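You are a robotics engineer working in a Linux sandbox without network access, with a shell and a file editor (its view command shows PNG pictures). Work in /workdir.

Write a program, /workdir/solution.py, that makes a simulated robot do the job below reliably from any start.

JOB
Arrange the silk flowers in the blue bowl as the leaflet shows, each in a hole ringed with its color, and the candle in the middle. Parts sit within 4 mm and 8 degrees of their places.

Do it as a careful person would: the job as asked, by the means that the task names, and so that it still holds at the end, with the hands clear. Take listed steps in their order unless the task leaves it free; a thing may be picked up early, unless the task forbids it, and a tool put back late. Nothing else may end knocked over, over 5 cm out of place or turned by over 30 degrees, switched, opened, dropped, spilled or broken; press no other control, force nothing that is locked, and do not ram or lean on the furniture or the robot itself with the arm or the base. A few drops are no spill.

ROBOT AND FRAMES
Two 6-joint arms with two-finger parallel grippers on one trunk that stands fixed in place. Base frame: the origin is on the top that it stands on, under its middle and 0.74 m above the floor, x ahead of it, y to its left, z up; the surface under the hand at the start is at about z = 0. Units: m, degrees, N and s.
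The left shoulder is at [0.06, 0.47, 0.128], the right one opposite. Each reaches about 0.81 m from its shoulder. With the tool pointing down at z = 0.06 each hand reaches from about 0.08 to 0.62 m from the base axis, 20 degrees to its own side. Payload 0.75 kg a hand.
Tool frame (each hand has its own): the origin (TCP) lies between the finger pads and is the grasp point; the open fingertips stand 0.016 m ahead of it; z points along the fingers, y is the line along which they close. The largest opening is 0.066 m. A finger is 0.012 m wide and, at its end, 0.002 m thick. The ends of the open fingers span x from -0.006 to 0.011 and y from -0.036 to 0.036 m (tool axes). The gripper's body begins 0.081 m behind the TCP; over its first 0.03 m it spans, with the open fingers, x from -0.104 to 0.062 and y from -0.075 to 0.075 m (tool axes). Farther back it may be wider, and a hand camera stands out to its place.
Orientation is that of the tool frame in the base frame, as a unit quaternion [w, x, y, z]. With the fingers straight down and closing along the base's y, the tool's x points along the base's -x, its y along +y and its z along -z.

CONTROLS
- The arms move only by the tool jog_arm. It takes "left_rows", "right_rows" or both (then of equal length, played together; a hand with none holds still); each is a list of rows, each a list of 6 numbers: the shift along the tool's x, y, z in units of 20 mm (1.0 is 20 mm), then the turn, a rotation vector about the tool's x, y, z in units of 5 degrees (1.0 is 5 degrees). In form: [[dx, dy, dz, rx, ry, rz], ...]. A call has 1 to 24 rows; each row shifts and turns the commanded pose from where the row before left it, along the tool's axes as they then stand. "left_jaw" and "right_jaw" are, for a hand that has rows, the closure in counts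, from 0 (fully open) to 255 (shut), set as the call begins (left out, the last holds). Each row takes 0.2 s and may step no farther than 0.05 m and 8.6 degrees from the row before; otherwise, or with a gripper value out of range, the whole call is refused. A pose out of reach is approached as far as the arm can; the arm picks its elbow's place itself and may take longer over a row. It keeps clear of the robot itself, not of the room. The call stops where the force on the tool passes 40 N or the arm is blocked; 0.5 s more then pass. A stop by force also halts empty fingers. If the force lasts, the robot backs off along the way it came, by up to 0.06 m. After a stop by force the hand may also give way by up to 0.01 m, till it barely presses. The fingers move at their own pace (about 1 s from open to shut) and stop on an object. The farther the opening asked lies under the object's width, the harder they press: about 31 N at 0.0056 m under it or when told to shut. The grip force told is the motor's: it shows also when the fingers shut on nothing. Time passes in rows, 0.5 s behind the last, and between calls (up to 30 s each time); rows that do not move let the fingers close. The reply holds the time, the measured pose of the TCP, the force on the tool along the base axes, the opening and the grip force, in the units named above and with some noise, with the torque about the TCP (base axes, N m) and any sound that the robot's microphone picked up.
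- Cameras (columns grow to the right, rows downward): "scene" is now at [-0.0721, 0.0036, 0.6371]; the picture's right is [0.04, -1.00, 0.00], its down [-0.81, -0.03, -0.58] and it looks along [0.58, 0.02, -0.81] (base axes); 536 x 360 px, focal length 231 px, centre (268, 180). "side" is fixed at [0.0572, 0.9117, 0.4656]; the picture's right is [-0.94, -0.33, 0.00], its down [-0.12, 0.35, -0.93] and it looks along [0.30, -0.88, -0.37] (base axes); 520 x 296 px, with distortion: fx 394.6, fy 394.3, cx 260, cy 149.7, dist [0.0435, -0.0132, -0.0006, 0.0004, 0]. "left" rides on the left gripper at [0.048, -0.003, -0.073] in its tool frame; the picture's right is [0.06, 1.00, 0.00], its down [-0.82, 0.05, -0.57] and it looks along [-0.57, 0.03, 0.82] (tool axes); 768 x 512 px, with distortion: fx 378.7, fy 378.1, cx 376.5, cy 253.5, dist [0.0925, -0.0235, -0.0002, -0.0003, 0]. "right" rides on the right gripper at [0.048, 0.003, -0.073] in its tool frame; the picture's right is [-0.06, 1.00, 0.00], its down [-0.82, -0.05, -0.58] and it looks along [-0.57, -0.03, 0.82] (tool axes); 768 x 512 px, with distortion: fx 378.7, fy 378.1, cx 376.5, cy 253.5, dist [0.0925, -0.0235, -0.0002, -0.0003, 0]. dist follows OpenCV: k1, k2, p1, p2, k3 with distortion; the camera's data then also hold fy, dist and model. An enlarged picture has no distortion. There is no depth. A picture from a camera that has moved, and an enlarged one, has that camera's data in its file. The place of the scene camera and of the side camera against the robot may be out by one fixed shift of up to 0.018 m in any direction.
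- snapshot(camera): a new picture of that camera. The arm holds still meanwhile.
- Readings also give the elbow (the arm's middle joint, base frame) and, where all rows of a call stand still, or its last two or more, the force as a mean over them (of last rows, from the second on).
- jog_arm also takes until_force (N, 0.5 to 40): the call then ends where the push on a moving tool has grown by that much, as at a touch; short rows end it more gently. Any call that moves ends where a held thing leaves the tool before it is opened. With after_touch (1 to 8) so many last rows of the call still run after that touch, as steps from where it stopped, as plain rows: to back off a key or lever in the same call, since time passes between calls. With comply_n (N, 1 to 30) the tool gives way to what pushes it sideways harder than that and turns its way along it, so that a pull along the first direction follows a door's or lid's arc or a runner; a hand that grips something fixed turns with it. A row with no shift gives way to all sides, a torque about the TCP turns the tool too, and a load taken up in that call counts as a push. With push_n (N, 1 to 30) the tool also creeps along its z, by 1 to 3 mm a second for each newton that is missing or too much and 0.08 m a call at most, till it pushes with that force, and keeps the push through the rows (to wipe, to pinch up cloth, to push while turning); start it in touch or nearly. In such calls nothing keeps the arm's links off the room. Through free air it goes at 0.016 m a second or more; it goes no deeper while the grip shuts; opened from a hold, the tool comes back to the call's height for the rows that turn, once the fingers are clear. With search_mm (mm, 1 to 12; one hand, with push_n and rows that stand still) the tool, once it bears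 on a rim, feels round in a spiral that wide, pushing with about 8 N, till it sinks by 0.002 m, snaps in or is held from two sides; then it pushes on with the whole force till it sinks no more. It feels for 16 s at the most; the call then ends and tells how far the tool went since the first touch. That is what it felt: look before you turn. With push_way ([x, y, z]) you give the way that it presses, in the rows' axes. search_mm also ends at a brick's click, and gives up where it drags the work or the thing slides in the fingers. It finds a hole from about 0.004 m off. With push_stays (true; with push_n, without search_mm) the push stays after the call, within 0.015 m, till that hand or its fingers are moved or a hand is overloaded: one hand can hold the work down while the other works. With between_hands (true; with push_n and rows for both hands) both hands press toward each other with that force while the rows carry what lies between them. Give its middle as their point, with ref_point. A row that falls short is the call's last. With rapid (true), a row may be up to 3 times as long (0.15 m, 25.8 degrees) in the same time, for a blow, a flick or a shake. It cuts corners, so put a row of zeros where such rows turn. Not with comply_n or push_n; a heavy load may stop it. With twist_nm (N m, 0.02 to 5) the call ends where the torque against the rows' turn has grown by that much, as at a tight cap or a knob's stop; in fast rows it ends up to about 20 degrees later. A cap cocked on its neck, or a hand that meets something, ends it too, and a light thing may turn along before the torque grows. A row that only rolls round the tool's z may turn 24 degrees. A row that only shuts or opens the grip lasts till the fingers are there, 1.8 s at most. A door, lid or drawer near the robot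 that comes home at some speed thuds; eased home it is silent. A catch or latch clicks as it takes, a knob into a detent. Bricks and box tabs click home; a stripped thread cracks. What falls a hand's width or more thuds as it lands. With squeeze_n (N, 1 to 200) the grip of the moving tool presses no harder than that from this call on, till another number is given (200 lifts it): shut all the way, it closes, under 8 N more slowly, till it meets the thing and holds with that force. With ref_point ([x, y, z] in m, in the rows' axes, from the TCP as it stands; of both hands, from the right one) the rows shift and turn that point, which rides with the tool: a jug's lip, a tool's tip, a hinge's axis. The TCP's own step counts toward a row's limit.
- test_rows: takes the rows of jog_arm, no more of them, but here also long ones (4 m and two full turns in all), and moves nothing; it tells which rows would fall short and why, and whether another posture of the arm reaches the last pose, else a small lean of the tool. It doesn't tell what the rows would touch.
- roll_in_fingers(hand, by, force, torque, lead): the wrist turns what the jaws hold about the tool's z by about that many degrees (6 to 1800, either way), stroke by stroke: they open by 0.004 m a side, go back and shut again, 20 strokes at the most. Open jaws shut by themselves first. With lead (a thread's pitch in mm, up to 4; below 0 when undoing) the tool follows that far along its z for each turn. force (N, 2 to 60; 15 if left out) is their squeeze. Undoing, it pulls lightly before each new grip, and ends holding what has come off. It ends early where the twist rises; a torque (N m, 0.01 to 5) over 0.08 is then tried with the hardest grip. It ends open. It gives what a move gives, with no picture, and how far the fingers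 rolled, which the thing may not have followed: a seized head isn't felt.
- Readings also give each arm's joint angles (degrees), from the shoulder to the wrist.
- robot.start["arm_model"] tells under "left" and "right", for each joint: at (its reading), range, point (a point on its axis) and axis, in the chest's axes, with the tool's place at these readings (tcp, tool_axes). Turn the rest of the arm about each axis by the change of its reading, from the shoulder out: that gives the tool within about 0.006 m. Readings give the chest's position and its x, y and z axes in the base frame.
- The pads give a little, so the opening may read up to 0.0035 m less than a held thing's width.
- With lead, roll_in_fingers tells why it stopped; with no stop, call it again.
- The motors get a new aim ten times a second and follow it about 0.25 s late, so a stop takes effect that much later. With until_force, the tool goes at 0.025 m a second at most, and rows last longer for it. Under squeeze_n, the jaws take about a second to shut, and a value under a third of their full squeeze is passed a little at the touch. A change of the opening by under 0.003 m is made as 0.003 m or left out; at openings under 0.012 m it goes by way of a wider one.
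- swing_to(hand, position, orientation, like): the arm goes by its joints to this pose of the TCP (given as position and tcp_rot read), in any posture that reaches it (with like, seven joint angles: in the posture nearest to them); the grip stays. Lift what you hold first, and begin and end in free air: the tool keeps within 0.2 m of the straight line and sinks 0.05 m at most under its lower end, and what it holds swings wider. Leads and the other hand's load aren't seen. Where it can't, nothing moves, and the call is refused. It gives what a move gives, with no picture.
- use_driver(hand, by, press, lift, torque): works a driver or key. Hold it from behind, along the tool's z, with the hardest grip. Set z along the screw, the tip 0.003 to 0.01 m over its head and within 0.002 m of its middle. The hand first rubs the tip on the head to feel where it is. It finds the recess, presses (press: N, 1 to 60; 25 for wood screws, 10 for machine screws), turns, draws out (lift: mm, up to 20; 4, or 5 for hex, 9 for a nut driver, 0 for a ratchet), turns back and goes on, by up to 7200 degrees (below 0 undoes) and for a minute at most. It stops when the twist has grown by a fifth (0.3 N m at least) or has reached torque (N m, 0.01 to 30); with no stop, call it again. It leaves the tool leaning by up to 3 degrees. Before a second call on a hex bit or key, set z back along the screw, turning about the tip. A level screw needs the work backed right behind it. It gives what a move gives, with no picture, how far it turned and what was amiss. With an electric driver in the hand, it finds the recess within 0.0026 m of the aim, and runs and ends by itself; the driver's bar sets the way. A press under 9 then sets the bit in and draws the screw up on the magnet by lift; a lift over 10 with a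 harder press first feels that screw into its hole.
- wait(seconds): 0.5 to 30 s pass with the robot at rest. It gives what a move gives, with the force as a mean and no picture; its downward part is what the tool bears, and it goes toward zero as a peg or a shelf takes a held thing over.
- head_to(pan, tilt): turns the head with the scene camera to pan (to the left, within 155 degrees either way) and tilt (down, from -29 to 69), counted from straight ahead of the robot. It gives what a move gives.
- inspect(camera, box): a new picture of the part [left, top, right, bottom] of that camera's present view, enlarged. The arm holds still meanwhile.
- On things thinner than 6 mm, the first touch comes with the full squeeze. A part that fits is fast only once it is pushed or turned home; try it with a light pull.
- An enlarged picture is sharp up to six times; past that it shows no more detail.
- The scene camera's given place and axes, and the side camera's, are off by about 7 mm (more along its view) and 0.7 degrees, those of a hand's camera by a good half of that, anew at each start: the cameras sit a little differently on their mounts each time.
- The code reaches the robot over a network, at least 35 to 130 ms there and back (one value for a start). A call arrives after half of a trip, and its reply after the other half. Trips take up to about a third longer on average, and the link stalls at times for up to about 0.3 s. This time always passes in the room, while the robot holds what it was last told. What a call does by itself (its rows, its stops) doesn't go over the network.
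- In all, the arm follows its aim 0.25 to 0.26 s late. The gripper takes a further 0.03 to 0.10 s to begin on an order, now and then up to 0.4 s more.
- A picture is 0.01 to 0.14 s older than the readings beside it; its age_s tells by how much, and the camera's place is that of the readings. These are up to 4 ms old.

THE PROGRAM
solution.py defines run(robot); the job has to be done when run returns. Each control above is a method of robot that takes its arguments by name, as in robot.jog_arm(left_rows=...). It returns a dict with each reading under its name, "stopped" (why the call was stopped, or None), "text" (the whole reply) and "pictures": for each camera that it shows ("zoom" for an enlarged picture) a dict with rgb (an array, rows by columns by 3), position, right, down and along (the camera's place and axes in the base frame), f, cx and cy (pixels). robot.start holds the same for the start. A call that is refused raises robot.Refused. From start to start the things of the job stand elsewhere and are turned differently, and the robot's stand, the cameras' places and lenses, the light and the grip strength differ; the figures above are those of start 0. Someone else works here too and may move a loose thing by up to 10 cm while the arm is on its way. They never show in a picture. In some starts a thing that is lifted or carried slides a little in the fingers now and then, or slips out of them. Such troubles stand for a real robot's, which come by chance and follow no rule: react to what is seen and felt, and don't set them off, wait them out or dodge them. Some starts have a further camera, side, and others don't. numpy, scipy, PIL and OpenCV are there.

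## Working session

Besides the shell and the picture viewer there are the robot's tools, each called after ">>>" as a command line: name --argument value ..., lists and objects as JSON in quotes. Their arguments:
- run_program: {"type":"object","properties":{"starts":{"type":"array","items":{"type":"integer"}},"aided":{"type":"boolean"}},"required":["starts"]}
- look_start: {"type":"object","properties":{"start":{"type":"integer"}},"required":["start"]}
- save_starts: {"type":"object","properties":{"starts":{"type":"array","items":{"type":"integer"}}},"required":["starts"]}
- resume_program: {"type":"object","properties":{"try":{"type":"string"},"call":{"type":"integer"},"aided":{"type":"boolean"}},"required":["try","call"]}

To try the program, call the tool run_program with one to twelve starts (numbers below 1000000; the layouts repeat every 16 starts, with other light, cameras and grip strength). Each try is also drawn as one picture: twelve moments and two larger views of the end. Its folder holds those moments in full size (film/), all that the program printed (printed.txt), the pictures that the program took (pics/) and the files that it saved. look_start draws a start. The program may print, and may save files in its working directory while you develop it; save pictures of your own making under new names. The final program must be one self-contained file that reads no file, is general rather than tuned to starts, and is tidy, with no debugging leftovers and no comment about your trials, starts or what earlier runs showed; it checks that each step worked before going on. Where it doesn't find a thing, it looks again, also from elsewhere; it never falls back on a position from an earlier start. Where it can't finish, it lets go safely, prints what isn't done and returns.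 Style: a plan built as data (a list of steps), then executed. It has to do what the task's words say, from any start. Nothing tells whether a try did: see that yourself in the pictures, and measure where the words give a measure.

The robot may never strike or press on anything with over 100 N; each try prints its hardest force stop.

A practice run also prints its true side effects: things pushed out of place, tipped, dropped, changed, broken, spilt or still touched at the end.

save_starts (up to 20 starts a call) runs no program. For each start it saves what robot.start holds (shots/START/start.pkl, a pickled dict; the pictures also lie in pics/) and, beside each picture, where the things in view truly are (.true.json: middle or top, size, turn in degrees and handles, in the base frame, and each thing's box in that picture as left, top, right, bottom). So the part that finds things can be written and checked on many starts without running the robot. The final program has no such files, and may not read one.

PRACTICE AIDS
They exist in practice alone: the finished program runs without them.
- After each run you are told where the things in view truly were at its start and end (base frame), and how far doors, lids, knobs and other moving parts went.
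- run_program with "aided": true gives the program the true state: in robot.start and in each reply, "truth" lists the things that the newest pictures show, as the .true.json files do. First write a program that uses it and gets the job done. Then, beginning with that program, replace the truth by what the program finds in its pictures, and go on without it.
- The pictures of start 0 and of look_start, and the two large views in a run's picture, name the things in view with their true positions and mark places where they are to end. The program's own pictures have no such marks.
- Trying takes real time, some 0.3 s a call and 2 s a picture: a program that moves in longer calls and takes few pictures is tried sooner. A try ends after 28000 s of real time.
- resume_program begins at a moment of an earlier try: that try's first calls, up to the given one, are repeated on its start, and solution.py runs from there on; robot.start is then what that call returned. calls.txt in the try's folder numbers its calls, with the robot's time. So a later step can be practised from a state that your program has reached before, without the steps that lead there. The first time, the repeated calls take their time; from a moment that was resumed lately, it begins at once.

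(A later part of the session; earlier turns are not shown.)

```bash
cd /workdir/dev; cat tcal2.py; echo -----; cat tcal3.py; echo ----; cat s5_plan.py
```

```text
exec(open('/workdir/dev/tcal.py').read().split("def fit(")[0])
os.environ['OMP_NUM_THREADS']='1'
# extras: name -> spread
EX=dict(base=np.r_[[0.004]*3,0.01,0.01],gain=np.full(6,0.02),sin=np.full(12,0.01),links=np.full(3,0.003),twist=np.full(4,0.01),focal=np.array([0.01]),sag=np.full(4,0.05),lash=np.full(3,0.005))
def fwd(k,q,T,e,ex):
    q0=q; q=q+e[:6]
    if 'gain' in ex: q=q+ex['gain']*(q0-np.radians([50,10,80,0,80,0]))
    if 'sin' in ex: q=q+ex['sin'][:6]*np.sin(q0)+ex['sin'][6:]*np.cos(q0)
    if 'sag' in ex: q=q+np.r_[0,ex['sag'],0]*T
    if 'lash' in ex: q=q+np.r_[0,0,ex['lash'],0]*np.tanh(T/0.01)
    L=np.array([UPPER_ARM,FOREARM,HAND])+ex.get('links',0); tw=ex.get('twist',np.zeros(4))
    waist=rot_z(k.sign*q[:,0])@rot_x(tw[0])
    up=waist@rot_y(q[:,1]+UPPER_BEND); elbow=up[...,2]*L[0]
    fore=up@rot_x(tw[1])@rot_z(tw[2])@rot_y(q[:,2]-UPPER_BEND); wrist=elbow+fore[...,2]*L[1]
    tool=fore@rot_z(k.sign*q[:,3])@rot_x(tw[3])@rot_y(q[:,4])@rot_z(k.sign*q[:,5])
    return pose(position=k.shoulder)@nudge(np.r_[ex.get('base',np.zeros(5)),0])@pose(tool,wrist+tool[...,2]*L[2])
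def fit(d,names,drop=None):
    S=[s for s in d['S'] if len(s['rings'])>=4]
    hand=np.concatenate([np.full(6,0.03),np.full(3,0.003),np.full(3,0.006)]+[EX[n] for n in names]); cuts=np.cumsum([12]+[len(EX[n]) for n in names])
    n=len(hand); spread=np.concatenate([hand,hand,np.full(6,0.011),FLAT_SPREAD,FLAT_SPREAD])
    G={c:[s for s in S if s['cam']==c] for c in ('left','right','scene')}
    Q={c:K[c].backward(np.array([s['given'] for s in G[c]])@inverse(d['mounts'][c])) for c in K}
    T={c:torques(K[c],Q[c]) for c in K}
    g=[levelled(f,h) for f,h in zip(d['frogs'],(FROG_HEIGHT,SEATED_HEIGHT))]
    def res(x):
        p=x*spread; frogs=[a@nudge(m) for a,m in zip(g,p[-12:].reshape(2,6))]; out=[]
        for i,c in enumerate(('left','right','scene')):
            ex={}
            if c=='scene': fr=np.array([s['given'] for s in G[c]])@nudge(p[2*n:2*n+6])
            else:
                e=p[i*n:(i+1)*n]; ex={nm:e[a:b] for nm,a,b in zip(names,cuts,cuts[1:])}
                fr=fwd(K[c],Q[c],T[c],e,ex)@d['mounts'][c]@nudge(e[6:12])
            for s,f in zip(G[c],fr):
                l=apply(inverse(f)@frogs[s['stand']],RING_PLACES[s['rings']]); out.append((l-s['rays']*l[:,2:]*(1+ex.get('focal',0)))[:,:2].ravel())
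        return out
    r=least_squares(lambda x:np.r_[x,np.concatenate(res(x))/RING_NOISE],np.zeros(len(spread))); x=r.x
    evid=2*r.cost+np.linalg.slogdet(r.jac.T@r.jac)[1]
    return np.array([np.sqrt(np.mean(a**2))*1000 for a in res(x)]),evid,x*spread,n
if __name__=='__main__':
  runs=list(D); print('runs',[int(r[-3:]) for r in runs])
  base=None
  for names in ([],['base'],['gain'],['sin'],['links'],['twist'],['focal'],['sag'],['lash']):
    out=[fit(D[r],names) for r in runs]; ev=np.array([o[1] for o in out]); r=np.concatenate([o[0] for o in out])
    if base is None: base=ev; print(ev.round().astype(int).tolist())
    print(names,'median',np.median(r).round(3),'gain in evidence: median',np.median(base-ev).round(),(base-ev).round().astype(int).tolist())
-----
exec(open('/workdir/dev/tcal2.py').read().split("if __name__")[0])
runs=list(D)
EX.update(gain=np.full(6,0.005),sin=np.full(12,0.004),twist=np.full(4,0.004),sag=np.full(4,0.015),lash=np.full(3,0.002),links=np.full(3,0.002))
out=[fit(D[r],['base']) for r in runs]; base=np.array([o[1] for o in out])
for r,(res,ev,p,n) in zip(runs,out):
    if int(r[-3:])%16 in (0,6,7,3,12): print(r,round(ev),res.max().round(2),p[12:15]*1000,np.degrees(p[15:17]),p[n+12:n+15]*1000,np.degrees(p[n+15:n+17]),p[-12:].reshape(2,6)[:,2]*1000)
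for names in (['gain'],['sin'],['links'],['twist'],['sag'],['lash'],['links','twist'],['links','twist','sin']):
    out=[fit(D[r],['base']+names) for r in runs]; ev=np.array([o[1] for o in out]); r=np.concatenate([o[0] for o in out])
    print(names,'median',np.median(r).round(3),'max',r.max().round(2),'gain: median',np.median(base-ev).round(),'mean',np.mean(base-ev).round(),(base-ev).round().astype(int).tolist())
----


# ---------------------------------------------------------------- choosing how to take and to put a part

ROLLS = pose(rot_z(np.radians(np.arange(0, 360, 10))))
BACK_OFF = np.array([0.0, 0.025, 0.05])    # along the tool, from a part that the open fingers are round
OVER_MOUTH = 0.035                         # a part starts on its way into a hole this far over it
GOOD_ENOUGH = 5.0                          # least score of a pick and a put together, of 8 at best


@dataclass(frozen=True)
class Hold:
    """A way to hold a part."""
    kind: Kind
    at: float        # where along the part
    lean: float      # angle between the tool and the part's axis; above zero the stem points to the camera's side
    ahead: float     # how much nearer to the fingertips than usual
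    radius: float
    width: float     # opening that should be read
    cost: float

    @property
    def point(self):
        return PAD + self.ahead * UP

    def held(self):
        """The part in the tool's frame."""
        axis = rot_y(np.radians(self.lean)) @ -UP
        return Stick(self.kind, self.point - axis * self.at, axis)


def head_holds(kind):
    """Holds with which a part can be put into its hole."""
    return [Hold(kind, kind.head, lean, ahead, kind.head_radius, kind.grip_width,
                 abs(abs(lean) - 45) / 100 + 0.2 * (lean < 0) + 80 * ahead)
            for ahead in (0.0, max(0.005, 0.016 - kind.head_radius)) for lean in (45, 60, 75, 90, 30, 20, -30, -45, -60, -75, -90)]


def other_holds(kind):
    """Holds that only serve to move a part."""
    by_stem = [Hold(kind, at, lean, 0.007, kind.stem_radius + 0.003, 1.85 * kind.stem_radius,
                    1 + abs(abs(lean) - 90) / 100 + 5 * (kind.bare - at))
               for at in np.arange(kind.bare - 0.012, 0.012, -0.018) for lean in (90, -90, 65, -65, 115, -115)]
    return [Hold(kind, kind.head, -120, 0.002, kind.head_radius, kind.grip_width, 0.7)] + by_stem


def tools_at(frames, held):
    """Tool poses that bring the held part into those frames, with the hand on the side of their x axis."""
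    return frames @ inverse(frame_along(held.tip, held.axis, -UP))


def shifted(tools, shifts):
    return pose(position=shifts) @ tools[..., None, :, :]


def backed(tools, distances):
    return tools[..., None, :, :] @ shift(z=-np.asarray(distances))


def rate(arm, strokes, radius, hard, soft=()):
    """How roomy each stroke is for a hand that is just open round that radius. Soft solids may be brushed."""
    q = arm.backward(strokes)
    room, scores = stroke_room(q), np.full(len(q), -np.inf)
    keep = np.flatnonzero((room > 2) & (strokes[:, 0, 2, 2] < 0.1))
    if len(keep):
        hand = hand_balls(2 * radius + 0.003)
        hard_gap, soft_gap = (arm.clearance(q[keep], hand, solids, 4).min(-1) for solids in (hard, soft))
        score = 1.5 * ramp(hard_gap, 0, 0.015) + 1.5 * ramp(soft_gap, -0.01, 0.012) + ramp(room[keep], 0, 14)
        scores[keep] = np.where((hard_gap > 0.0015) & (soft_gap > -0.008), score, -np.inf)
    return scores


def best_opening(tool, radius, solids):
    """The opening that leaves the fingers as much room inside as outside."""
    def room(opening):
        balls = hand_balls(opening)
        return min(opening / 2 - radius, np.min(gaps(apply(tool, balls[:, :3]), solids) - balls[:, 3]))

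    return min(FULL_OPENING, max(2 * radius + np.arange(0.004, 0.021, 0.002), key=room))


def way_out(stick, solids):
    """Shifts that take the part up, after a slide from under whatever is over it."""
    slides = [np.zeros(3)]
    if stick.axis[2] < 0.8:
        slides += [direction(bearing) * far + 0.002 * UP for bearing, far in zip(*grid(np.arange(16) * np.pi / 8, (0.025, 0.05, 0.09)))]
    balls = stick.balls(30) + (0, 0, 0, 0.002)

    def trouble(slide):
        shifts = np.vstack([np.linspace(0, slide, 13)[1:], slide + np.outer(np.arange(1, 17) * 0.004, UP)])
        overlap = np.maximum(balls[:, 3] - gaps(balls[:, :3] + shifts[:, None], solids), 0)
        return np.sum(overlap.max(-1) * norm(np.diff(shifts, axis=0, prepend=0))) + 0.0015 * norm(slide)

    slide = min(slides, key=trouble)
    return np.array([slide, slide + 0.04 * UP, slide + 0.08 * UP])


@dataclass
class Stroke:
    """The best of several strokes: its score and the tool's pose at the part."""
    score: float
    tool: np.ndarray


def best_stroke(scores, tools):
    return Stroke(scores.max(), tools[scores.argmax()])


@dataclass
class Errand:
    """Which arm takes which part, and how. Without a hole, the part is only moved to where it can be taken better."""
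    stick: Stick
    arm: Arm
    hold: Hold
    tool: np.ndarray
    hole: Hole = None


class Planner(Cell):
    def hard_solids(self, arm):
        return self.table.built_solids() + self.surroundings(arm)

    def plan_pick(self, arm, hold, stick, out):
        tools = tools_at(stick.frame() @ ROLLS, hold.held())
        strokes = np.concatenate([backed(tools, BACK_OFF[::-1]), shifted(tools, out)], 1)
        sunk = max(0, stick.kind.head_radius + 0.001 - stick.head[2])    # it can't be: the table is that much lower there
        scores = rate(arm, shift(z=sunk) @ strokes, hold.radius, self.hard_solids(arm), self.table.loose_solids(without=stick))
        return best_stroke(scores - np.abs(tools[:, 2, 1]), tools)

    def plan_put(self, arm, held, radius, hole, table=None):
        """The tool's pose is the one with the part's lower end at the hole's mouth."""
        table = table or self.table
        mouth = table.frog @ hole.frame()
        tools, axis = tools_at(mouth @ ROLLS, held), mouth[:3, 2]
        going_in = shifted(tools, np.outer([OVER_MOUTH, 0, -hole.depth - 0.003], axis))
        strokes = np.concatenate([going_in, backed(going_in[:, -1], BACK_OFF[1:])], 1)
        return best_stroke(rate(arm, strokes, radius, table.solids() + self.surroundings(arm)), tools)

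    def plan_errand(self, sticks, whim, like=None):
        """The best next errand for those parts; they are shared out among the holes so that few need be moved first."""
        kind, table = sticks[0].kind, self.table
        outs = [way_out(stick, table.built_solids() + table.loose_solids(without=stick)) for stick in sticks]

        def plan_picks(holds):
            ways = [(arm, hold) for arm in self.arms for hold in holds]
            picks = [[self.plan_pick(arm, hold, stick, out) for arm, hold in ways] for stick, out in zip(sticks, outs)]
            scores = np.array([[pick.score - 10 * norm(out[0]) for pick in row] for row, out in zip(picks, outs)])
            scores += [0.5 * (arm is (like and like.arm)) - hold.cost for arm, hold in ways] + RNG.normal(0, whim, scores.shape)
            return ways, picks, scores

        ways, picks, taking = plan_picks(head_holds(kind))
        holes = table.empty(kind)
        putting = np.array([[self.plan_put(arm, hold.held(), hold.radius, hole).score + 0.5 * (hole is (like and like.hole))
                             for arm, hold in ways] for hole in holes])
        both = taking[:, None] + putting
        best = both.max(-1)
        log('  plan', kind.name, 'take', taking.max(-1).round(1), 'put', putting.max(-1).round(1), 'both', best.round(1).tolist())  #DEV
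        s, h = max(zip(*linear_sum_assignment(np.maximum(best, 0), maximize=True)), key=lambda pair: best[pair])
        if best[s, h] > GOOD_ENOUGH:
            w = both[s, h].argmax()
            return Errand(sticks[s], *ways[w], picks[s][w].tool, holes[h])
        ways, picks, taking = plan_picks(head_holds(kind) + other_holds(kind))
        s, w = np.unravel_index(taking.argmax(), taking.shape)
        if np.isinf(taking[s, w]):
            raise Setback(f"no hand can get at a {kind.name}")
        return Errand(sticks[s], *ways[w], picks[s][w].tool)

    def plan_lay_down(self, arm, held, radius):
        """Tool pose that lays the held part on a free place, best on one from which it can go straight into a hole.

        Where the fingers would meet the table first, the part's head is let go from a little higher.
        """
        kind, count = held.kind, 1500
        axes = direction(RNG.uniform(0, 2 * np.pi, count), np.radians(kind.lying_slope))
        tips = RNG.uniform((0.08, -0.42, 0), (0.5, 0.45, 0), (count, 3)) - axes * (1, 1, 0) * kind.head
        tips[:, 2] = kind.stem_radius + 0.002
        points = tips[:, None] + axes[:, None] * np.linspace(0, kind.length, 8)[:, None]
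        free = gaps(points, self.obstacles(arm)).min(-1) - kind.head_radius
        on_table = np.all((points[..., :2] > TABLE_LOW + 0.06) & (points[..., :2] < TABLE_HIGH - 0.06), (1, 2))
        keep = np.flatnonzero((free > 0.015) & on_table)[:400]
        frames = frame_along(tips[keep], axes[keep])

        def rate_there(arm, tools, radius):
            strokes = np.concatenate([shifted(tools, [0.08 * UP]), backed(tools, BACK_OFF)], 1)
            return rate(arm, strokes, radius, self.obstacles(arm))

        def put_score(way):
            arm, hold = way
            return max(self.plan_put(arm, hold.held(), hold.radius, hole).score for hole in self.table.empty(kind)) - hold.cost

        ways = sorted(((put_score(way), *way) for way in product(self.arms, head_holds(kind))), key=lambda way: -way[0])
        onward = np.max([rate_there(a, tools_at(frames, hold.held()), hold.radius) + score for score, a, hold in ways[:24]], 0)
        for raised in np.radians([0, 2, 5, 10, 18, 30]):
            tools = tools_at(frames @ pose(rot_y(raised)), held)
            scores = rate_there(arm, tools, radius) + np.maximum(onward, 0) + ramp(free[keep], 0, 0.05)
            if np.isfinite(scores).sum() > 3:
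                return best_stroke(scores, tools).tool
        raise Setback(f"there is no place to lay the {kind.name} down")

    def plan_frog_aside(self, arm, held):
        """Tool pose that stands the held frog on a free place near by."""
        places = RNG.uniform((0.1, -0.4, FROG_HEIGHT), (0.5, 0.45, FROG_HEIGHT), (600, 3))
        free = gaps(places, self.obstacles(arm), 0.2) - FROG_RADIUS
        tools = pose(rot_z(RNG.uniform(0, 2 * np.pi, len(places))), places) @ inverse(held)
        strokes = np.concatenate([shifted(tools, [0.08 * UP]), backed(tools, BACK_OFF)], 1)
        scores = rate(arm, strokes, CUP_RADIUS, self.obstacles(arm)) + 8 * ramp(free, 0, 0.03) - 4 * norm(places - arm.tool[:3, 3])
        if not np.isfinite(scores).any():
            raise Setback("there is no place to stand the frog on")
        return best_stroke(scores, tools).tool

    def access(self, turn):
        """How well the arms would get at all holes of the frog if it sat in the bowl with that turn."""
        scores = []
        for hole in RINGED_HOLES:
            earlier = [other for other in RINGED_HOLES if KINDS.index(other.kind) < KINDS.index(hole.kind)]
            table = replace(self.table, frog=pose(rot_z(turn), np.r_[self.table.bowl, SEATED_HEIGHT]), loose=[], filled=earlier)
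            scores.append([max(0, *(self.plan_put(arm, hold.held(), hold.radius, hole, table).score for hold in head_holds(hole.kind)[:3]))
                           for arm in self.arms])
        return 2 * np.max(scores, 1).min() + np.mean(scores)

    def plan_frog(self):
        """The arm that carries the frog, its tool's pose in the frog's frame and the frog's turn in the bowl."""
        turns = np.radians(np.arange(0, 360, 15))
        access = np.tile([self.access(turn) for turn in turns[:8]], 3)
        leans = np.radians([0, 15, -15, 30, -30])
        grasps = (shift(z=0.017) @ ROLLS[:, None] @ pose(rot_y(np.pi + leans)) @ pose(position=-PAD)).reshape(-1, 4, 4)
        seats = pose(rot_z(turns), np.r_[self.table.bowl, SEATED_HEIGHT])
        without_frog, options = replace(self.table, frog=None), []
        for arm in self.arms:
            def rate_at(frog):
                strokes = np.concatenate([shifted(frog @ grasps, [0.09 * UP]), backed(frog @ grasps, BACK_OFF)], 1)
                hard = without_frog.fixed_solids() + self.surroundings(arm)
                return rate(arm, strokes, CUP_RADIUS + 0.004, hard, without_frog.loose_solids())

            scores = rate_at(self.table.frog) + [rate_at(seat) for seat in seats] + access[:, None] - 2 * np.tile(np.abs(leans), len(ROLLS))
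            t, g = np.unravel_index(scores.argmax(), scores.shape)
            options.append((scores[t, g], arm, grasps[g], turns[t]))
        score, *choice = max(options, key=lambda option: option[0])
        log('  frog plan', access[:8].round(1), score, choice[0].name, choice[1][:3, 2], np.degrees(choice[2]))  #DEV
        if np.isinf(score):
            raise Setback("no arm can carry the frog to the bowl")
        return choice
```

```bash
cd /workdir/dev; cat s3_find.py | sed -n 1,360p; cat load.py; cat ed.py; cat lint.py
```

```text
# ---------------------------------------------------------------- finding things in the pictures

def contrast(view, colour, inside, outside, either=False):
    """Evidence for edges of a coloured thing, and the most that it could be in this view.

    Each edge has some points that should show the colour and some that should not (or either of which should not).
    """
    values, seen = view.colour(colour, np.stack(np.broadcast_arrays(*inside, *outside)))
    clear = 1 - (np.min if either else np.max)(values[len(inside):], 0)
    return np.sum(seen.all(0) * (values[:len(inside)].mean(0) - 0.35) * clear, -1), 0.65 * seen.all(0).sum(-1)


def climb(score, spread, rounds=12, count=140):
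    """The small change, of about that spread, with the best score (cross-entropy search)."""
    best, scatter = np.zeros(len(spread)), np.diag(spread)
    for _ in range(rounds):
        trials = best + RNG.normal(size=(count, len(spread))) @ scatter.T
        trials[0] = best
        elite = trials[np.argsort(score(trials))[-count // 8:]]
        scatter = np.linalg.cholesky(0.7 * (elite - best).T @ (elite - best) / len(elite) + 0.2 * scatter @ scatter.T)
        best = elite.mean(0)
    return best


@dataclass
class Outline:
    """Edge of a thing that stands on the table: points on it, and the ways out of the thing from there."""
    colour: str
    edge: np.ndarray
    outward: np.ndarray
    solid_below: bool = True

    def evidence(self, views, frames, margin):
        inside, outside = (apply(frames, self.edge + self.outward * m) for m in (-margin, margin))
        outside = [outside, outside * (1, 1, 0)] if self.solid_below else [outside]
        return np.sum([contrast(view, self.colour, [inside], outside, either=True) for view in views], 0)

    def refine(self, views, frame):
        """The frame that fits best near the given one, and how well it fits (0 to 1)."""
        def frames(x):
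            return frame @ pose(rot_z(x[..., 2]), x * (1, 1, 0))

        def score(x):
            return sum(self.evidence(views, frames(x), m)[0] for m in (0.003, 0.007)) - 0.1 * norm(x / spread) ** 2

        spread = np.array([0.006, 0.006, 0.05])
        frame = frames(climb(score, spread, 8))
        found, most = self.evidence(views, frame, 0.007)
        return frame, found / max(most, 0.4 * len(self.edge))

    def search(self, view, turns, taken=()):
        """The best fit on the whole table, away from the solids that are taken."""
        x, y = grid(*[np.arange(low, high, 0.008) for low, high in zip(TABLE_LOW, TABLE_HIGH)])
        places = np.stack([x, y, 0 * x], -1)
        middles = places + UP * self.edge[:, 2].min()
        places = places[(view.colour(self.colour, middles + 0.005 * UP)[0] > 0.3) & (gaps(middles, taken) > 0.025)]
        if not len(places):
            return pose(), 0.0
        frames = pose(rot_z(np.radians(turns))[:, None], places).reshape(-1, 4, 4)
        scores = np.concatenate([self.evidence([view], part, 0.011)[0] for part in np.array_split(frames, len(turns))])
        return self.refine([view], frames[scores.argmax()])


def round_outline(colour, radius, height, solid_below):
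    outward = direction(np.arange(24) * np.pi / 12)
    return Outline(colour, outward * radius + UP * height, outward, solid_below)


def holder_outline(length):
    sides = [((x * length, y * HOLDER_WIDTH / 2), (0, y)) for x in np.linspace(-0.45, 0.45, round(length / 0.02)) for y in (-1, 1)]
    ends = [((x * length / 2, y), (x, 0)) for y in np.linspace(-0.018, 0.018, 5) for x in (-1, 1)]
    return Outline("pine", *[np.c_[part, np.full(len(part), z)] for part, z in zip(zip(*sides + ends), (HOLDER_HEIGHT, 0))])


def leaflet_outline():
    lower = [((0, y * LEAFLET_WIDTH, 0), (0, 0, -1)) for y in np.linspace(-0.47, 0.47, 20)]
    sides = [((0, y * LEAFLET_WIDTH / 2, z), (0, y, 0)) for z in np.linspace(0.01, 0.08, 5) for y in (-1, 1)]
    return Outline("paper", *[np.array(part) @ rot_y(LEAFLET_LEAN).T for part in zip(*lower + sides)], False)


BOWL_OUTLINE = round_outline("blue", 0.063, BOWL_HEIGHT, False)
COLLAR_OUTLINE = round_outline("green", 0.078, BOWL_HEIGHT, False)
FROG_OUTLINE = round_outline("green", FROG_RADIUS, FROG_HEIGHT, True)
HOLDER_OUTLINES = {length: holder_outline(length) for length in HOLDER_LENGTHS}
LEAFLET_OUTLINE = leaflet_outline()
RECESS_RADIUS = 0.0563    # where the dark wall of the bowl's recess meets its light chamfer


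def light_steps(views, light, dark):
    """Evidence that the first points are lighter than the second, summed over the views."""
    total = 0
    for view in views:
        values, seen = view.colour("light", np.stack([light, dark]))
        total = total + seen.all(0) * np.clip((values[0] - values[1]) / 0.3, -0.5, 1)
    return total


def holder_holes(holder):
    """Where the holes are, in the holder's frame."""
    xs = np.arange(HOLDER_PITCH / 2 - holder.half[0], holder.half[0], HOLDER_PITCH)
    return np.outer(xs, (1, 0, 0)) + UP * HOLDER_HEIGHT / 2


def refine_holder(views, holder):
    """The holder as its light top and the dark holes in it fit the views best."""
    outline, holes = HOLDER_OUTLINES[2 * holder.half[0]], holder_holes(holder)
    inward = np.tile(-circle(0, 1), (len(holes), 1))
    edge = np.vstack([outline.edge - UP * HOLDER_HEIGHT / 2, np.repeat(holes, 8, 0) - 0.004 * inward])
    outward, spread = np.vstack([outline.outward, inward]), np.array([0.005, 0.005, 0.002, 0.03])

    def frames(x):
        return levelled(holder.frame, HOLDER_HEIGHT / 2) @ pose(rot_z(x[..., 3]), x[..., :3])

    def score(x):
        steps = [light_steps(views, *[apply(frames(x), edge + outward * m) for m in (-margin, margin)]) for margin in (0.0015, 0.004)]
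        return np.sum(steps, (0, -1)) - 0.5 * norm(x / spread) ** 2

    rough = np.stack(grid(*[np.linspace(-0.012, 0.012, 9)] * 2, [0], np.linspace(-0.06, 0.06, 5)), -1)
    best = rough[score(rough).argmax()]
    return Box(frames(best + climb(lambda x: score(best + x), spread / 2, 8)), 2 * holder.half)


def find_holders(view, taken, known):
    """The holders that show clearly, then the known ones that still show in part, then any others that show faintly."""
    holders, faint = [], []
    while True:
        fits = [(*outline.search(view, np.arange(0, 180, 7.5), taken + holders + faint), length)
                for length, outline in HOLDER_OUTLINES.items()]
        frame, fit, length = max(fits, key=lambda f: f[1] * f[2] ** 0.3)
        if fit < 0.55:
            break
        (holders if fit > 0.65 else faint).append(Box(frame @ shift(z=HOLDER_HEIGHT / 2), (length, HOLDER_WIDTH, HOLDER_HEIGHT)))
    known = [old for old in known if HOLDER_OUTLINES[2 * old.half[0]].refine([view], levelled(old.frame, 0))[1] > 0.3]
    for holder in known + faint:
        if gaps(holder.middle, holders) > 0.02:
            holders.append(holder)
    return holders


def fit_recess(views, bowl):
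    """Middle of the edge of the bowl's recess, and how clearly the edge shows (0 to 1)."""
    outward, middle = direction(np.arange(60) * np.pi / 30), np.r_[bowl, BOWL_HEIGHT]

    def score(x, margin):
        points = (middle + x)[..., None, None, :] + outward[:, None] * (RECESS_RADIUS + np.array([[-margin], [margin]]))
        lights = np.array([view.colour("light", points)[0] for view in views])
        return np.clip((lights[..., 1] - lights[..., 0]) / 0.3, -0.5, 1).mean((0, -1))

    rough = np.stack(grid(*[np.arange(-0.014, 0.015, 0.002)] * 2, (-0.006, -0.003, 0, 0.003, 0.006)), -1)
    middle = middle + rough[score(rough, 0.0017).argmax()]
    middle = middle + climb(lambda x: score(x, 0.0007) + score(x, 0.0014), (0.001, 0.001, 0.002))
    return middle, score(np.zeros(3), 0.0014)


def stick_evidence(views, kind, tips, axes):
    """Evidence for parts of that kind at those places: [stem, lower end, head] by [found, most]."""
    stations = np.linspace(0.005, kind.bare, 20)[:, None]
    radius = np.interp(stations, (0, kind.length), (kind.stem_radius, min(kind.stem_radius, kind.head_radius)))
    margin = np.tile([[0.0014], [0.003]], (10, 1))
    ring_x, ring_y = direction(np.arange(16) * np.pi / 8).T[:2, :, None]
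    tips, axes, total = tips[..., None, :], axes[..., None, :], 0
    for view in views:
        sight = unit(tips + axes * kind.head / 2 - view.eye)
        across = unit(np.cross(axes, sight))
        along = np.cross(sight, across)
        sine = np.sum(axes * along, -1, keepdims=True)
        cosine = np.sqrt(np.maximum(1 - sine ** 2, 0))
        stem = [[tips + axes * stations + across * side * (radius + m) for side in (-1, 1)] for m in (-margin, margin)]
        end = tips + across * np.linspace(-0.4, 0.4, 6)[:, None] * kind.stem_radius - along * 0.8 * kind.stem_radius * cosine
        if kind is CANDLE:
            head = [[tips + axes * (kind.length + m) + across * ring_x[:6] * 0.001] for m in (-0.008, 0.004)]
        else:
            rim = across * ring_x * kind.head_radius + along * ring_y * np.hypot(kind.head_half * sine, kind.head_radius * cosine)
            head = [[tips + axes * kind.head + rim * scale] for scale in (0.7, 1.3)]
        total = total + np.array([contrast(view, kind.stem_colour, *stem),
                                  contrast(view, kind.stem_colour, [end + along * margin[:6]], [end - along * margin[:6]]),
                                  contrast(view, kind.head_colour, *head)])
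    return total


def resting_score(kind, tips, axes):
    """Favours a part that lies on the table over one that is propped up, and bars one that goes through it."""
    low_end, high_end = tips[..., 2] - kind.stem_radius, tips[..., 2] + axes[..., 2] * kind.head - kind.head_radius
    sunk = np.maximum(-0.006 - np.minimum(low_end, high_end), 0)
    return sum(2.5 / (1 + (end / 0.006) ** 2) for end in (low_end, high_end)) - 2000 * sunk


def grounded(stick):
    """The part with the ends that seem to hover just over the table brought most of the way down."""
    kind, ends = stick.kind, np.array([stick.tip, stick.head])
    over = ends[:, 2] - kind.stem_radius - (0, kind.head * np.sin(np.radians(kind.lying_slope)) - 0.001)
    if over[1] > 0.013:
        return stick
    ends[:, 2] -= 0.75 * over * (over > 0) * (over < 0.013)
    axis = unit(ends[1] - ends[0])
    return replace(stick, tip=ends[1] - axis * kind.head, axis=axis)


def refine_stick(views, stick, prior=resting_score, spread=0.004):
    """The part as it fits the views best, near where it is thought to be."""
    kind, frame = stick.kind, stick.frame()

    def place(x):
        tips = stick.tip + x[..., :3] @ frame[:3, :3].T
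        return tips, unit(stick.head + x[..., [3, 4, 2]] @ frame[:3, :3].T - tips)

    def score(x):
        return stick_evidence(views, kind, *place(x))[:, 0].sum(0) + prior(kind, *place(x))

    best = climb(score, np.full(5, spread))
    found, most = stick_evidence(views, kind, *place(best)).T
    return Stick(kind, *place(best), score(best), found / np.maximum(most, (8, 2, 4)))


def fit_held(views, held, at, pad):
    """The part that was gripped at that length by the pad. It may since have swung and slid in the fingers."""
    def in_fingers(_, tips, axes):
        offset = tips + axes * at - pad
        slide = np.sum(offset * axes, -1)
        return -norm((offset - axes * slide[..., None]) / (0.006, 0.0015, 0.006)) ** 2 - np.log1p((slide / 0.005) ** 2)

    def likeliest(tips, axes):
        best = np.argmax(stick_evidence(views, held.kind, tips, axes)[:, 0].sum(0) + in_fingers(None, tips, axes))
        return Stick(held.kind, tips[best], axes[best])

    swing, tilt, x, z = grid(np.radians(np.arange(-60, 61, 1.5)), np.radians(np.arange(-9, 10, 1.5)), *[(-0.005, 0, 0.005)] * 2)
    axes = unit((rot_y(swing) @ (held.axis + np.outer(tilt, (0, 1, 0)))[..., None])[..., 0])
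    swung = likeliest(pad + np.stack([x, 0 * x, z], -1) - axes * at, axes)
    tips = swung.at(np.arange(-0.03, 0.03, 0.001))
    return refine_stick(views, likeliest(tips, swung.axis + 0 * tips), in_fingers, 0.003)


def head_shows(view, stick):
    """Whether the part's head shows where it should; None if this view can't tell."""
    kind = stick.kind
    points = stick.at(np.linspace(0.07, 0.17, 8)) if kind is CANDLE else corners(stick.head, 0.35 * kind.head_radius)
    values, seen = view.colour(kind.head_colour, points + unit(view.eye - points) * 0.032)
    log('    shows', view.camera.name, kind.name, values.mean().round(2), seen.mean(), angle_between(view.eye - stick.head, stick.axis).round())  #DEV
    if seen.mean() < 0.7:
        return None
    if values[seen].mean() > (0.4 if kind is CANDLE else 0.3):
        return True
    into_dark_cup = kind is TULIP and angle_between(view.eye - stick.head, stick.axis) < 40
    return None if into_dark_cup else False


def views_of(views, points, share=0.3):
    return [view for view in views if view.colour("green", np.asarray(points))[1].mean() >= share]


def head_spots(views, kind, solids, low, high):
    """Points at which the views agree on a spot of the head's colour, the clearest first."""
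    levels = np.r_[kind.head_radius, np.arange(0.034, 0.06 if kind is CANDLE else 0.17, 0.012)]
    points = np.stack(np.meshgrid(*[np.arange(a, b, 0.007) for a, b in zip(low, high)], levels, indexing="ij"), -1)
    votes = 0.1 * (levels == levels[0]) - 2 * points[..., 2]
    for view in views:
        values, seen = view.colour(kind.head_colour, points, 0.4 * kind.head_radius)
        votes += seen * (values - 0.15)
    peaks = (votes == maximum_filter(votes, 5)) & (votes > 0.2)
    spots = points[peaks][np.argsort(-votes[peaks])]
    return spots[gaps(spots, solids) > 0.003]


def sticks_through(views, kind, spot):
    """The likeliest one or two places of a part whose head (of the candle: any piece) is at the spot."""
    bearing, rise, at = grid(np.radians(np.arange(0, 360, 4)), np.radians(np.r_[kind.lying_slope, np.arange(-86, 91, 8)]),
                             np.linspace(0.01, 0.18, 12) if kind is CANDLE else [kind.head])
    axes = direction(bearing, rise)
    tips = spot - axes * at[:, None]
    keep = (tips[:, 2] > -0.008) & (tips[:, 2] + axes[:, 2] * kind.head > -0.004)
    tips, axes = tips[keep], axes[keep]
    points = tips[:, None] + axes[:, None] * np.linspace(0.004, kind.length if kind is CANDLE else kind.head - 0.03, 10)[:, None]
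    scores = 0.3 * resting_score(kind, tips, axes).clip(0)
    for view in views:
        values, seen = view.colour(kind.stem_colour, points, 0.003)
        scores += np.sum(seen * (np.minimum(values, 0.4) - 0.12), -1)
    first = scores.argmax()
    second = np.where(angle_between(axes, axes[first]) > 25, scores, -np.inf).argmax()
    return [Stick(kind, tips[n], axes[n]) for n in (first, second) if n == first or scores[n] > 0.6 * scores[first]]


def standing_guess(views, kind, holders):
    """The likeliest place of a part that stands in one of the holders."""
    tips = np.vstack([apply(h.frame, np.stack(grid(np.arange(-h.half[0], h.half[0], 0.003), (-0.006, 0, 0.006), (0,)), -1))
                      for h in holders]) * (1, 1, 0) + 0.007 * UP
    return Stick(kind, tips[stick_evidence(views, kind, tips, UP + 0 * tips)[:, 0].sum(0).argmax()], UP)


def standing_score(kind, tips, axes):
    """Favours a part that stands upright in a holder."""
    return 5 - 0.05 * angle_between(axes, UP) ** 2 - ((tips[..., 2] - 0.007) / 0.003) ** 2


def supported(stick, solids):
    """Whether the part touches something, and has something not far under its heavy end."""
    balls = stick.balls()
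    free = np.minimum(balls[:, 2], gaps(balls[:, :3], solids)) - balls[:, 3]
    return free.min() < 0.012 and free[-5:].min() < 0.025


def convincing(stick, standing):
    """Whether the part fits the pictures well enough. A head that shows clearly makes up for a hidden stem."""
    stem, _, head = stick.fit
    if stick.kind is CANDLE:
        return head > 0.2 and stem > (0.2 if standing else 0.6)
    if standing:
        return head > 0.85 and stick.score > 12
    return (head > 0.2 and stem > 0.28 and stick.score > 22) or (head > 0.8 and stick.score > 30)


def distinct(sticks):
    """The parts, the surest first, without those that only repeat a surer one."""
    kept = []
    for stick in sorted(sticks, key=lambda s: -s.score):
        if all(norm(stick.head - other.head) > 0.025 and norm(stick.tip - other.tip) > 0.008 for other in kept):
            kept.append(stick)
    return kept


def find_sticks(views, kind, table, count, hints, low=TABLE_LOW, high=TABLE_HIGH):
    """Up to so many loose parts of that kind between the corners low and high, the surest first."""
    solids, found = table.built_solids() + ROBOT_SOLIDS, []

    def consider(guess, standing=False):
        near = views_of(views, guess.at(np.linspace(0, kind.length, 10)), 0.1)
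        if not near:
            return
        stick = refine_stick(near, guess, standing_score if standing else resting_score)
        if (convincing(stick, standing) and (standing or supported(stick, solids))
                and all(norm(stick.head - other.head) > 0.028 for other in table.placed())):
            found.append(stick)

    if not count:
        return []
    if table.holders:
        consider(standing_guess(views, kind, table.holders), standing=True)
    for hint in hints:
        if hint.kind is kind:
            consider(hint, standing=angle_between(hint.axis, UP) < 15)
    if not (found and kind is CANDLE):
        guessed = len(found)
        for rank, spot in enumerate(head_spots(views, kind, solids, low, high)[:20]):
            if rank >= count + 5 and len(distinct(found)) >= count:
                break
            if all(norm(spot - other.head) > 0.02 for other in found[guessed:]):
                for guess in sticks_through(views, kind, spot):
                    consider(guess)
    return distinct(found)[:count]
import os,pickle,time,json,sys; sys.path.insert(0,'/workdir/dev'); os.chdir('/workdir/dev')
PARTS=['s1_base.py','s2_sight.py','s3_find.py','s4_cell.py','s5_plan.py','s6_job.py']
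exec(compile(''.join(open(p).read() for p in PARTS),'parts','exec'))
np.set_printoptions(precision=1,suppress=True,linewidth=190)
VERBOSE=False
def log(*a):
    if VERBOSE: print(*a)
def log_sticks(*a): pass
from sheet import sheet
class R: pass
def robot_of(s):
    r=R(); r.start=pickle.load(open(f'../shots/{s}/start.pkl','rb')); return r
def table_of(D):
    tb=Table()
    for t in D['truth']:
        p=np.array(t['centre']); n=t['name']
        if 'bowl' in n: tb.bowl=p[:2]
        elif 'frog' in n: tb.frog=pose(rot_z(np.radians(t['yaw'])),[*p[:2],0.03])
        elif 'holder' in n: tb.holders.append(Box(pose(rot_z(np.radians(t['yaw'])),p),t['size']))
        elif 'leaflet' in n: tb.leaflet=pose(rot_z(np.radians(t['yaw']+90)),[*p[:2],0])@shift(-0.0965)
    return tb
def load(s,calibrated=True):
    D=pickle.load(open(f'../data/col{s}.pkl','rb')); r=robot_of(s)
    arms=[Arm(r,n) for n in ('left','right')]; cams={a.name:Camera(r,a.name,a) for a in arms}; cams['scene']=Camera(r,'scene')
    if calibrated:
        for a,o in zip(arms,D['offset']): a.offset=o
        for n,c in cams.items(): c.error=D['error'][n]
    V=[]
    for x in D['rec']:
        g=x['given']; v=View(cams[x['cam']],dict(rgb=cv2.imdecode(x['rgb'],1),right=g[:3,0],down=g[:3,1],along=g[:3,2],position=g[:3,3],f=x['focal'][0],fy=x['focal'][1],cx=x['centre'][0]+.5,cy=x['centre'][1]+.5,dist=x['bend']),[]); v.tag=x['tag']
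        v.blockers=list(ROBOT_SOLIDS)
        for a,q,o in zip(arms,x['q'],x['opening']): v.blockers+=finger_solids(a.forward(q+a.offset),o) if a.name==x['cam'] else a.solids(q+a.offset,o)
        V.append(v)
    return D,V,table_of(D),cams

STATE=dict(calls=0)
def dump(*a): pass
def log_holders(*a): pass
def dumps_of(run,tag=None,call=None):
    from pics import by_call
    m=by_call(run); f=open(f'../runs/{run}/dumps.pkl','rb')
    def real(x):
        if isinstance(x,list): return [real(v) for v in x]
        if isinstance(x,tuple) and x and isinstance(x[0],str):
            if x[0]=='#kind': return KINDS[x[1]]
            if x[0]=='#hole': return HOLES[x[1]]
            if x[0]=='#obj':
                o=object.__new__(globals()[x[1]]); o.__dict__.update({k:real(v) for k,v in x[2].items()}); return o
            _,name,c,frame,given,tone,bl=x
            p=m[c]; j=json.load(open(p[:-4]+'.json')); j['rgb']=cv2.imread(p)[...,::-1].copy()
            cam=R(); cam.name=name; cam.table_tone=tone; cam.locate=lambda g:frame
            v=View(cam,j,real(bl)); v.call=c; return v
        return x
    while True:
        try: d=pickle.load(f)
        except EOFError: return
        if (tag is None or d['tag']==tag) and (call is None or d['call']==call): yield {k:real(v) if k in('views','table','extra') else v for k,v in d.items()}
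class F:
    def __init__(s,p): s.p='/workdir/dev/'+p; s.t=open(s.p).read()
    def rep(s,a,b):
        assert s.t.count(a)==1,(s.t.count(a),a); s.t=s.t.replace(a,b); s.save(); return s
    def between(s,a,b,new):
        i=s.t.index(a); j=s.t.index(b,i) if b else len(s.t); s.t=s.t[:i]+new+s.t[j:]; s.save(); return s
    def save(s): open(s.p,'w').write(s.t)
import ast,builtins,sys
src=open('/workdir/solution.py').read(); t=ast.parse(src)
defined=set(dir(builtins)); used={}
for n in ast.walk(t):
    if isinstance(n,(ast.FunctionDef,ast.ClassDef)): defined.add(n.name)
    elif isinstance(n,ast.arg): defined.add(n.arg)
    elif isinstance(n,ast.alias): defined.add((n.asname or n.name).split('.')[0])
    elif isinstance(n,ast.ExceptHandler) and n.name: defined.add(n.name)
    elif isinstance(n,ast.Name):
        if isinstance(n.ctx,ast.Store): defined.add(n.id)
        else: used[n.id]=n.lineno
print('undefined',{k:v for k,v in used.items() if k not in defined})
attrs={n.attr for n in ast.walk(t) if isinstance(n,ast.Attribute)}
print('unused',[k for k in defined-set(dir(builtins)) if k not in used and k not in attrs])
stores={n.attr for n in ast.walk(t) if isinstance(n,ast.Attribute) and isinstance(n.ctx,ast.Store)}
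print('odd attrs',{(n.value.id,n.attr) for n in ast.walk(t) if isinstance(n,ast.Attribute) and isinstance(n.value,ast.Name) and n.value.id in('self','arm','table','job') and n.attr not in defined|stores})
print('long',[i+1 for i,l in enumerate(src.splitlines()) if len(l)>140 and '#DEV' not in l])
```

```bash
cd /workdir/dev; cat tcal.py | head -30; export OMP_NUM_THREADS=1; time python tcal3.py 2>&1 | tail -22
```

```text
exec(open('/workdir/dev/load.py').read())
D=pickle.load(open('../data/cal.pkl','rb'))
K={n:Kinematics(n) for n in ('left','right')}
def torques(k,q):
    """gravity torque about each joint per unit weights, by differences of the heights of elbow, wrist, hand"""
    def pot(q):
        t,e,w=k.chain(q); h=w+t[...,:3,2]*0.11
        return 0.9*e[...,2]+0.8*w[...,2]+0.8*h[...,2]
    return np.stack([-(pot(q+1e-4*np.eye(6)[j])-pot(q))/1e-4 for j in range(6)],-1)
def fit(d,mode,skip=None):
    S=[s for s in d['S'] if len(s['rings'])>=4]
    hand=np.r_[np.full(6,0.03),np.full(3,0.003),np.full(3,0.006),mode]
    n=len(hand); spread=np.concatenate([hand,hand,np.full(6,0.011),FLAT_SPREAD,FLAT_SPREAD])
    G={c:[s for s in S if s['cam']==c] for c in ('left','right','scene')}
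    Q={c:K[c].backward(np.array([s['given'] for s in G[c]])@inverse(d['mounts'][c])) for c in K}
    T={c:torques(K[c],Q[c]) for c in K}
    g=[levelled(f,h) for f,h in zip(d['frogs'],(FROG_HEIGHT,SEATED_HEIGHT))]
    def res(x):
        p=x*spread; frogs=[a@nudge(m) for a,m in zip(g,p[-12:].reshape(2,6))]; out=[]
        for i,c in enumerate(('left','right','scene')):
            if c=='scene': fr=np.array([s['given'] for s in G[c]])@nudge(p[2*n:2*n+6])
            else:
                e=p[i*n:(i+1)*n]; fr=K[c].forward(Q[c]+e[:6]+e[12:18]*T[c]+e[18:24]*np.tanh(T[c]/0.01))@d['mounts'][c]@nudge(e[6:12])
            for s,f in zip(G[c],fr):
                l=apply(inverse(f)@frogs[s['stand']],RING_PLACES[s['rings']]); out.append((l-s['rays']*l[:,2:])[:,:2].ravel())
        return out
    x=least_squares(lambda x:np.r_[x,np.concatenate(res(x))/RING_NOISE],np.zeros(len(spread))).x
    r=[np.sqrt(np.mean(a**2))*1000 for a in res(x)]; p=x*spread
    return np.array(r),p[:n],p[n:2*n],p[-12:].reshape(2,6)[:,2]*1000,[s['cam'][0] for c in G for s in G[c]]
if __name__=='__main__':
031_start128 918 0.76 [ 2.7  4.2 -0.6] [-0.4 -0.6] [-2.5 -2.7  2.9] [-1.5  0.5] [ 0.3 -0.4]
031_start134 410 0.2 [-1.7 -2.2 -1.2] [0.2 0.3] [0.5 2.5 2. ] [-0.2  0.4] [-0.1  0.1]
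031_start135 434 0.24 [ 1.4 -3.2  0.2] [ 0.4 -0. ] [-2.6  2.9  2.2] [-0.2 -0. ] [-0.2  0.2]
037_start131 446 0.26 [ 1.4  1.3 -0.9] [0.3 0.6] [ 0.8 -0.6  1.6] [0.2 0.4] [-0.1  0. ]
037_start140 413 0.2 [ 1.1  0.3 -1.3] [-0.2  0.1] [-1.8 -1.7  1.6] [-0.2  0. ] [-0.2  0.2]
037_start144 790 0.91 [2.4 3.3 0.5] [-0.4 -0.7] [-3.4 -3.8  5.3] [-0.1  0.2] [ 0.1 -0.2]
044_start144 712 0.57 [2.1 1.3 1.1] [-0.3 -0.6] [-2.8 -1.9  4. ] [-2.8  0.9] [ 0.4 -0.5]
044_start147 408 0.25 [-1.2  1.6 -1.1] [0.2 0.5] [-0.6  0.   1.5] [0.  0.4] [ 0.  -0.1]
044_start150 452 0.28 [ 1.  -3.6 -1.5] [0.1 0.3] [-1.   1.9  0.4] [0.  0.3] [-0.2  0.2]
['gain'] median 0.104 max 0.78 gain: median -30.0 mean -11.0 [-38, -23, -24, 168, -35, -37, -42, -30, -33, -20, -15, -8, -41, -30, -36, -33, -15, -35, -29, 83, -9, -19, 136, -32, -39, -27, -33, -35, 19]
['sin'] median 0.088 max 0.48 gain: median -22.0 mean 3.0 [-28, -20, -11, 301, -29, -35, -42, -19, -29, -16, -20, -7, -42, -22, -33, -34, 15, -38, -31, 210, -15, -7, 174, -33, -39, -15, -34, -31, 25]
['links'] median 0.114 max 0.73 gain: median -6.0 mean 3.0 [-7, -10, -3, 81, -7, -4, -9, -9, -1, -3, 1, 2, -10, -10, -11, -1, 4, -6, -8, 51, -3, -7, 99, -6, -10, -10, -8, 0, 2]
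['twist'] median 0.105 max 0.7 gain: median -14.0 mean 5.0 [-22, -21, -1, 230, -20, -19, -22, -11, -16, -15, -8, -10, -21, -3, -27, -18, -19, -14, -11, 106, 8, -13, 143, -17, -27, 10, -19, -14, 29]
['sag'] median 0.108 max 0.62 gain: median -6.0 mean 15.0 [-9, -1, 1, 213, -9, -7, -14, -6, -10, 6, 7, 7, -12, -6, -12, -10, 26, -11, -10, 170, 15, -4, 135, -2, -13, 0, -7, -9, 16]
['lash'] median 0.114 max 0.68 gain: median -6.0 mean 13.0 [-9, 0, -4, 248, -8, -5, -14, -6, -12, -7, 19, -11, -14, -7, -12, -13, 9, -14, -12, 119, 7, -2, 136, -8, -4, -7, -6, -6, 9]
['links', 'twist'] median 0.102 max 0.56 gain: median -20.0 mean 5.0 [-30, -28, -6, 276, -25, -22, -28, -21, -20, -19, -9, -15, -30, -8, -35, -22, -16, -20, -20, 143, 12, -19, 199, -26, -37, -1, -26, -17, 22]
['links', 'twist', 'sin'] median 0.077 max 0.27 gain: median -39.0 mean -8.0 [-52, -39, -27, 390, -54, -58, -62, -39, -47, -28, -24, -29, -67, -39, -57, -53, -5, -56, -52, 239, -13, -32, 213, -54, -67, -22, -54, -42, 10]
real	1m18.658s
user	1m18.281s
sys	0m0.190s
```

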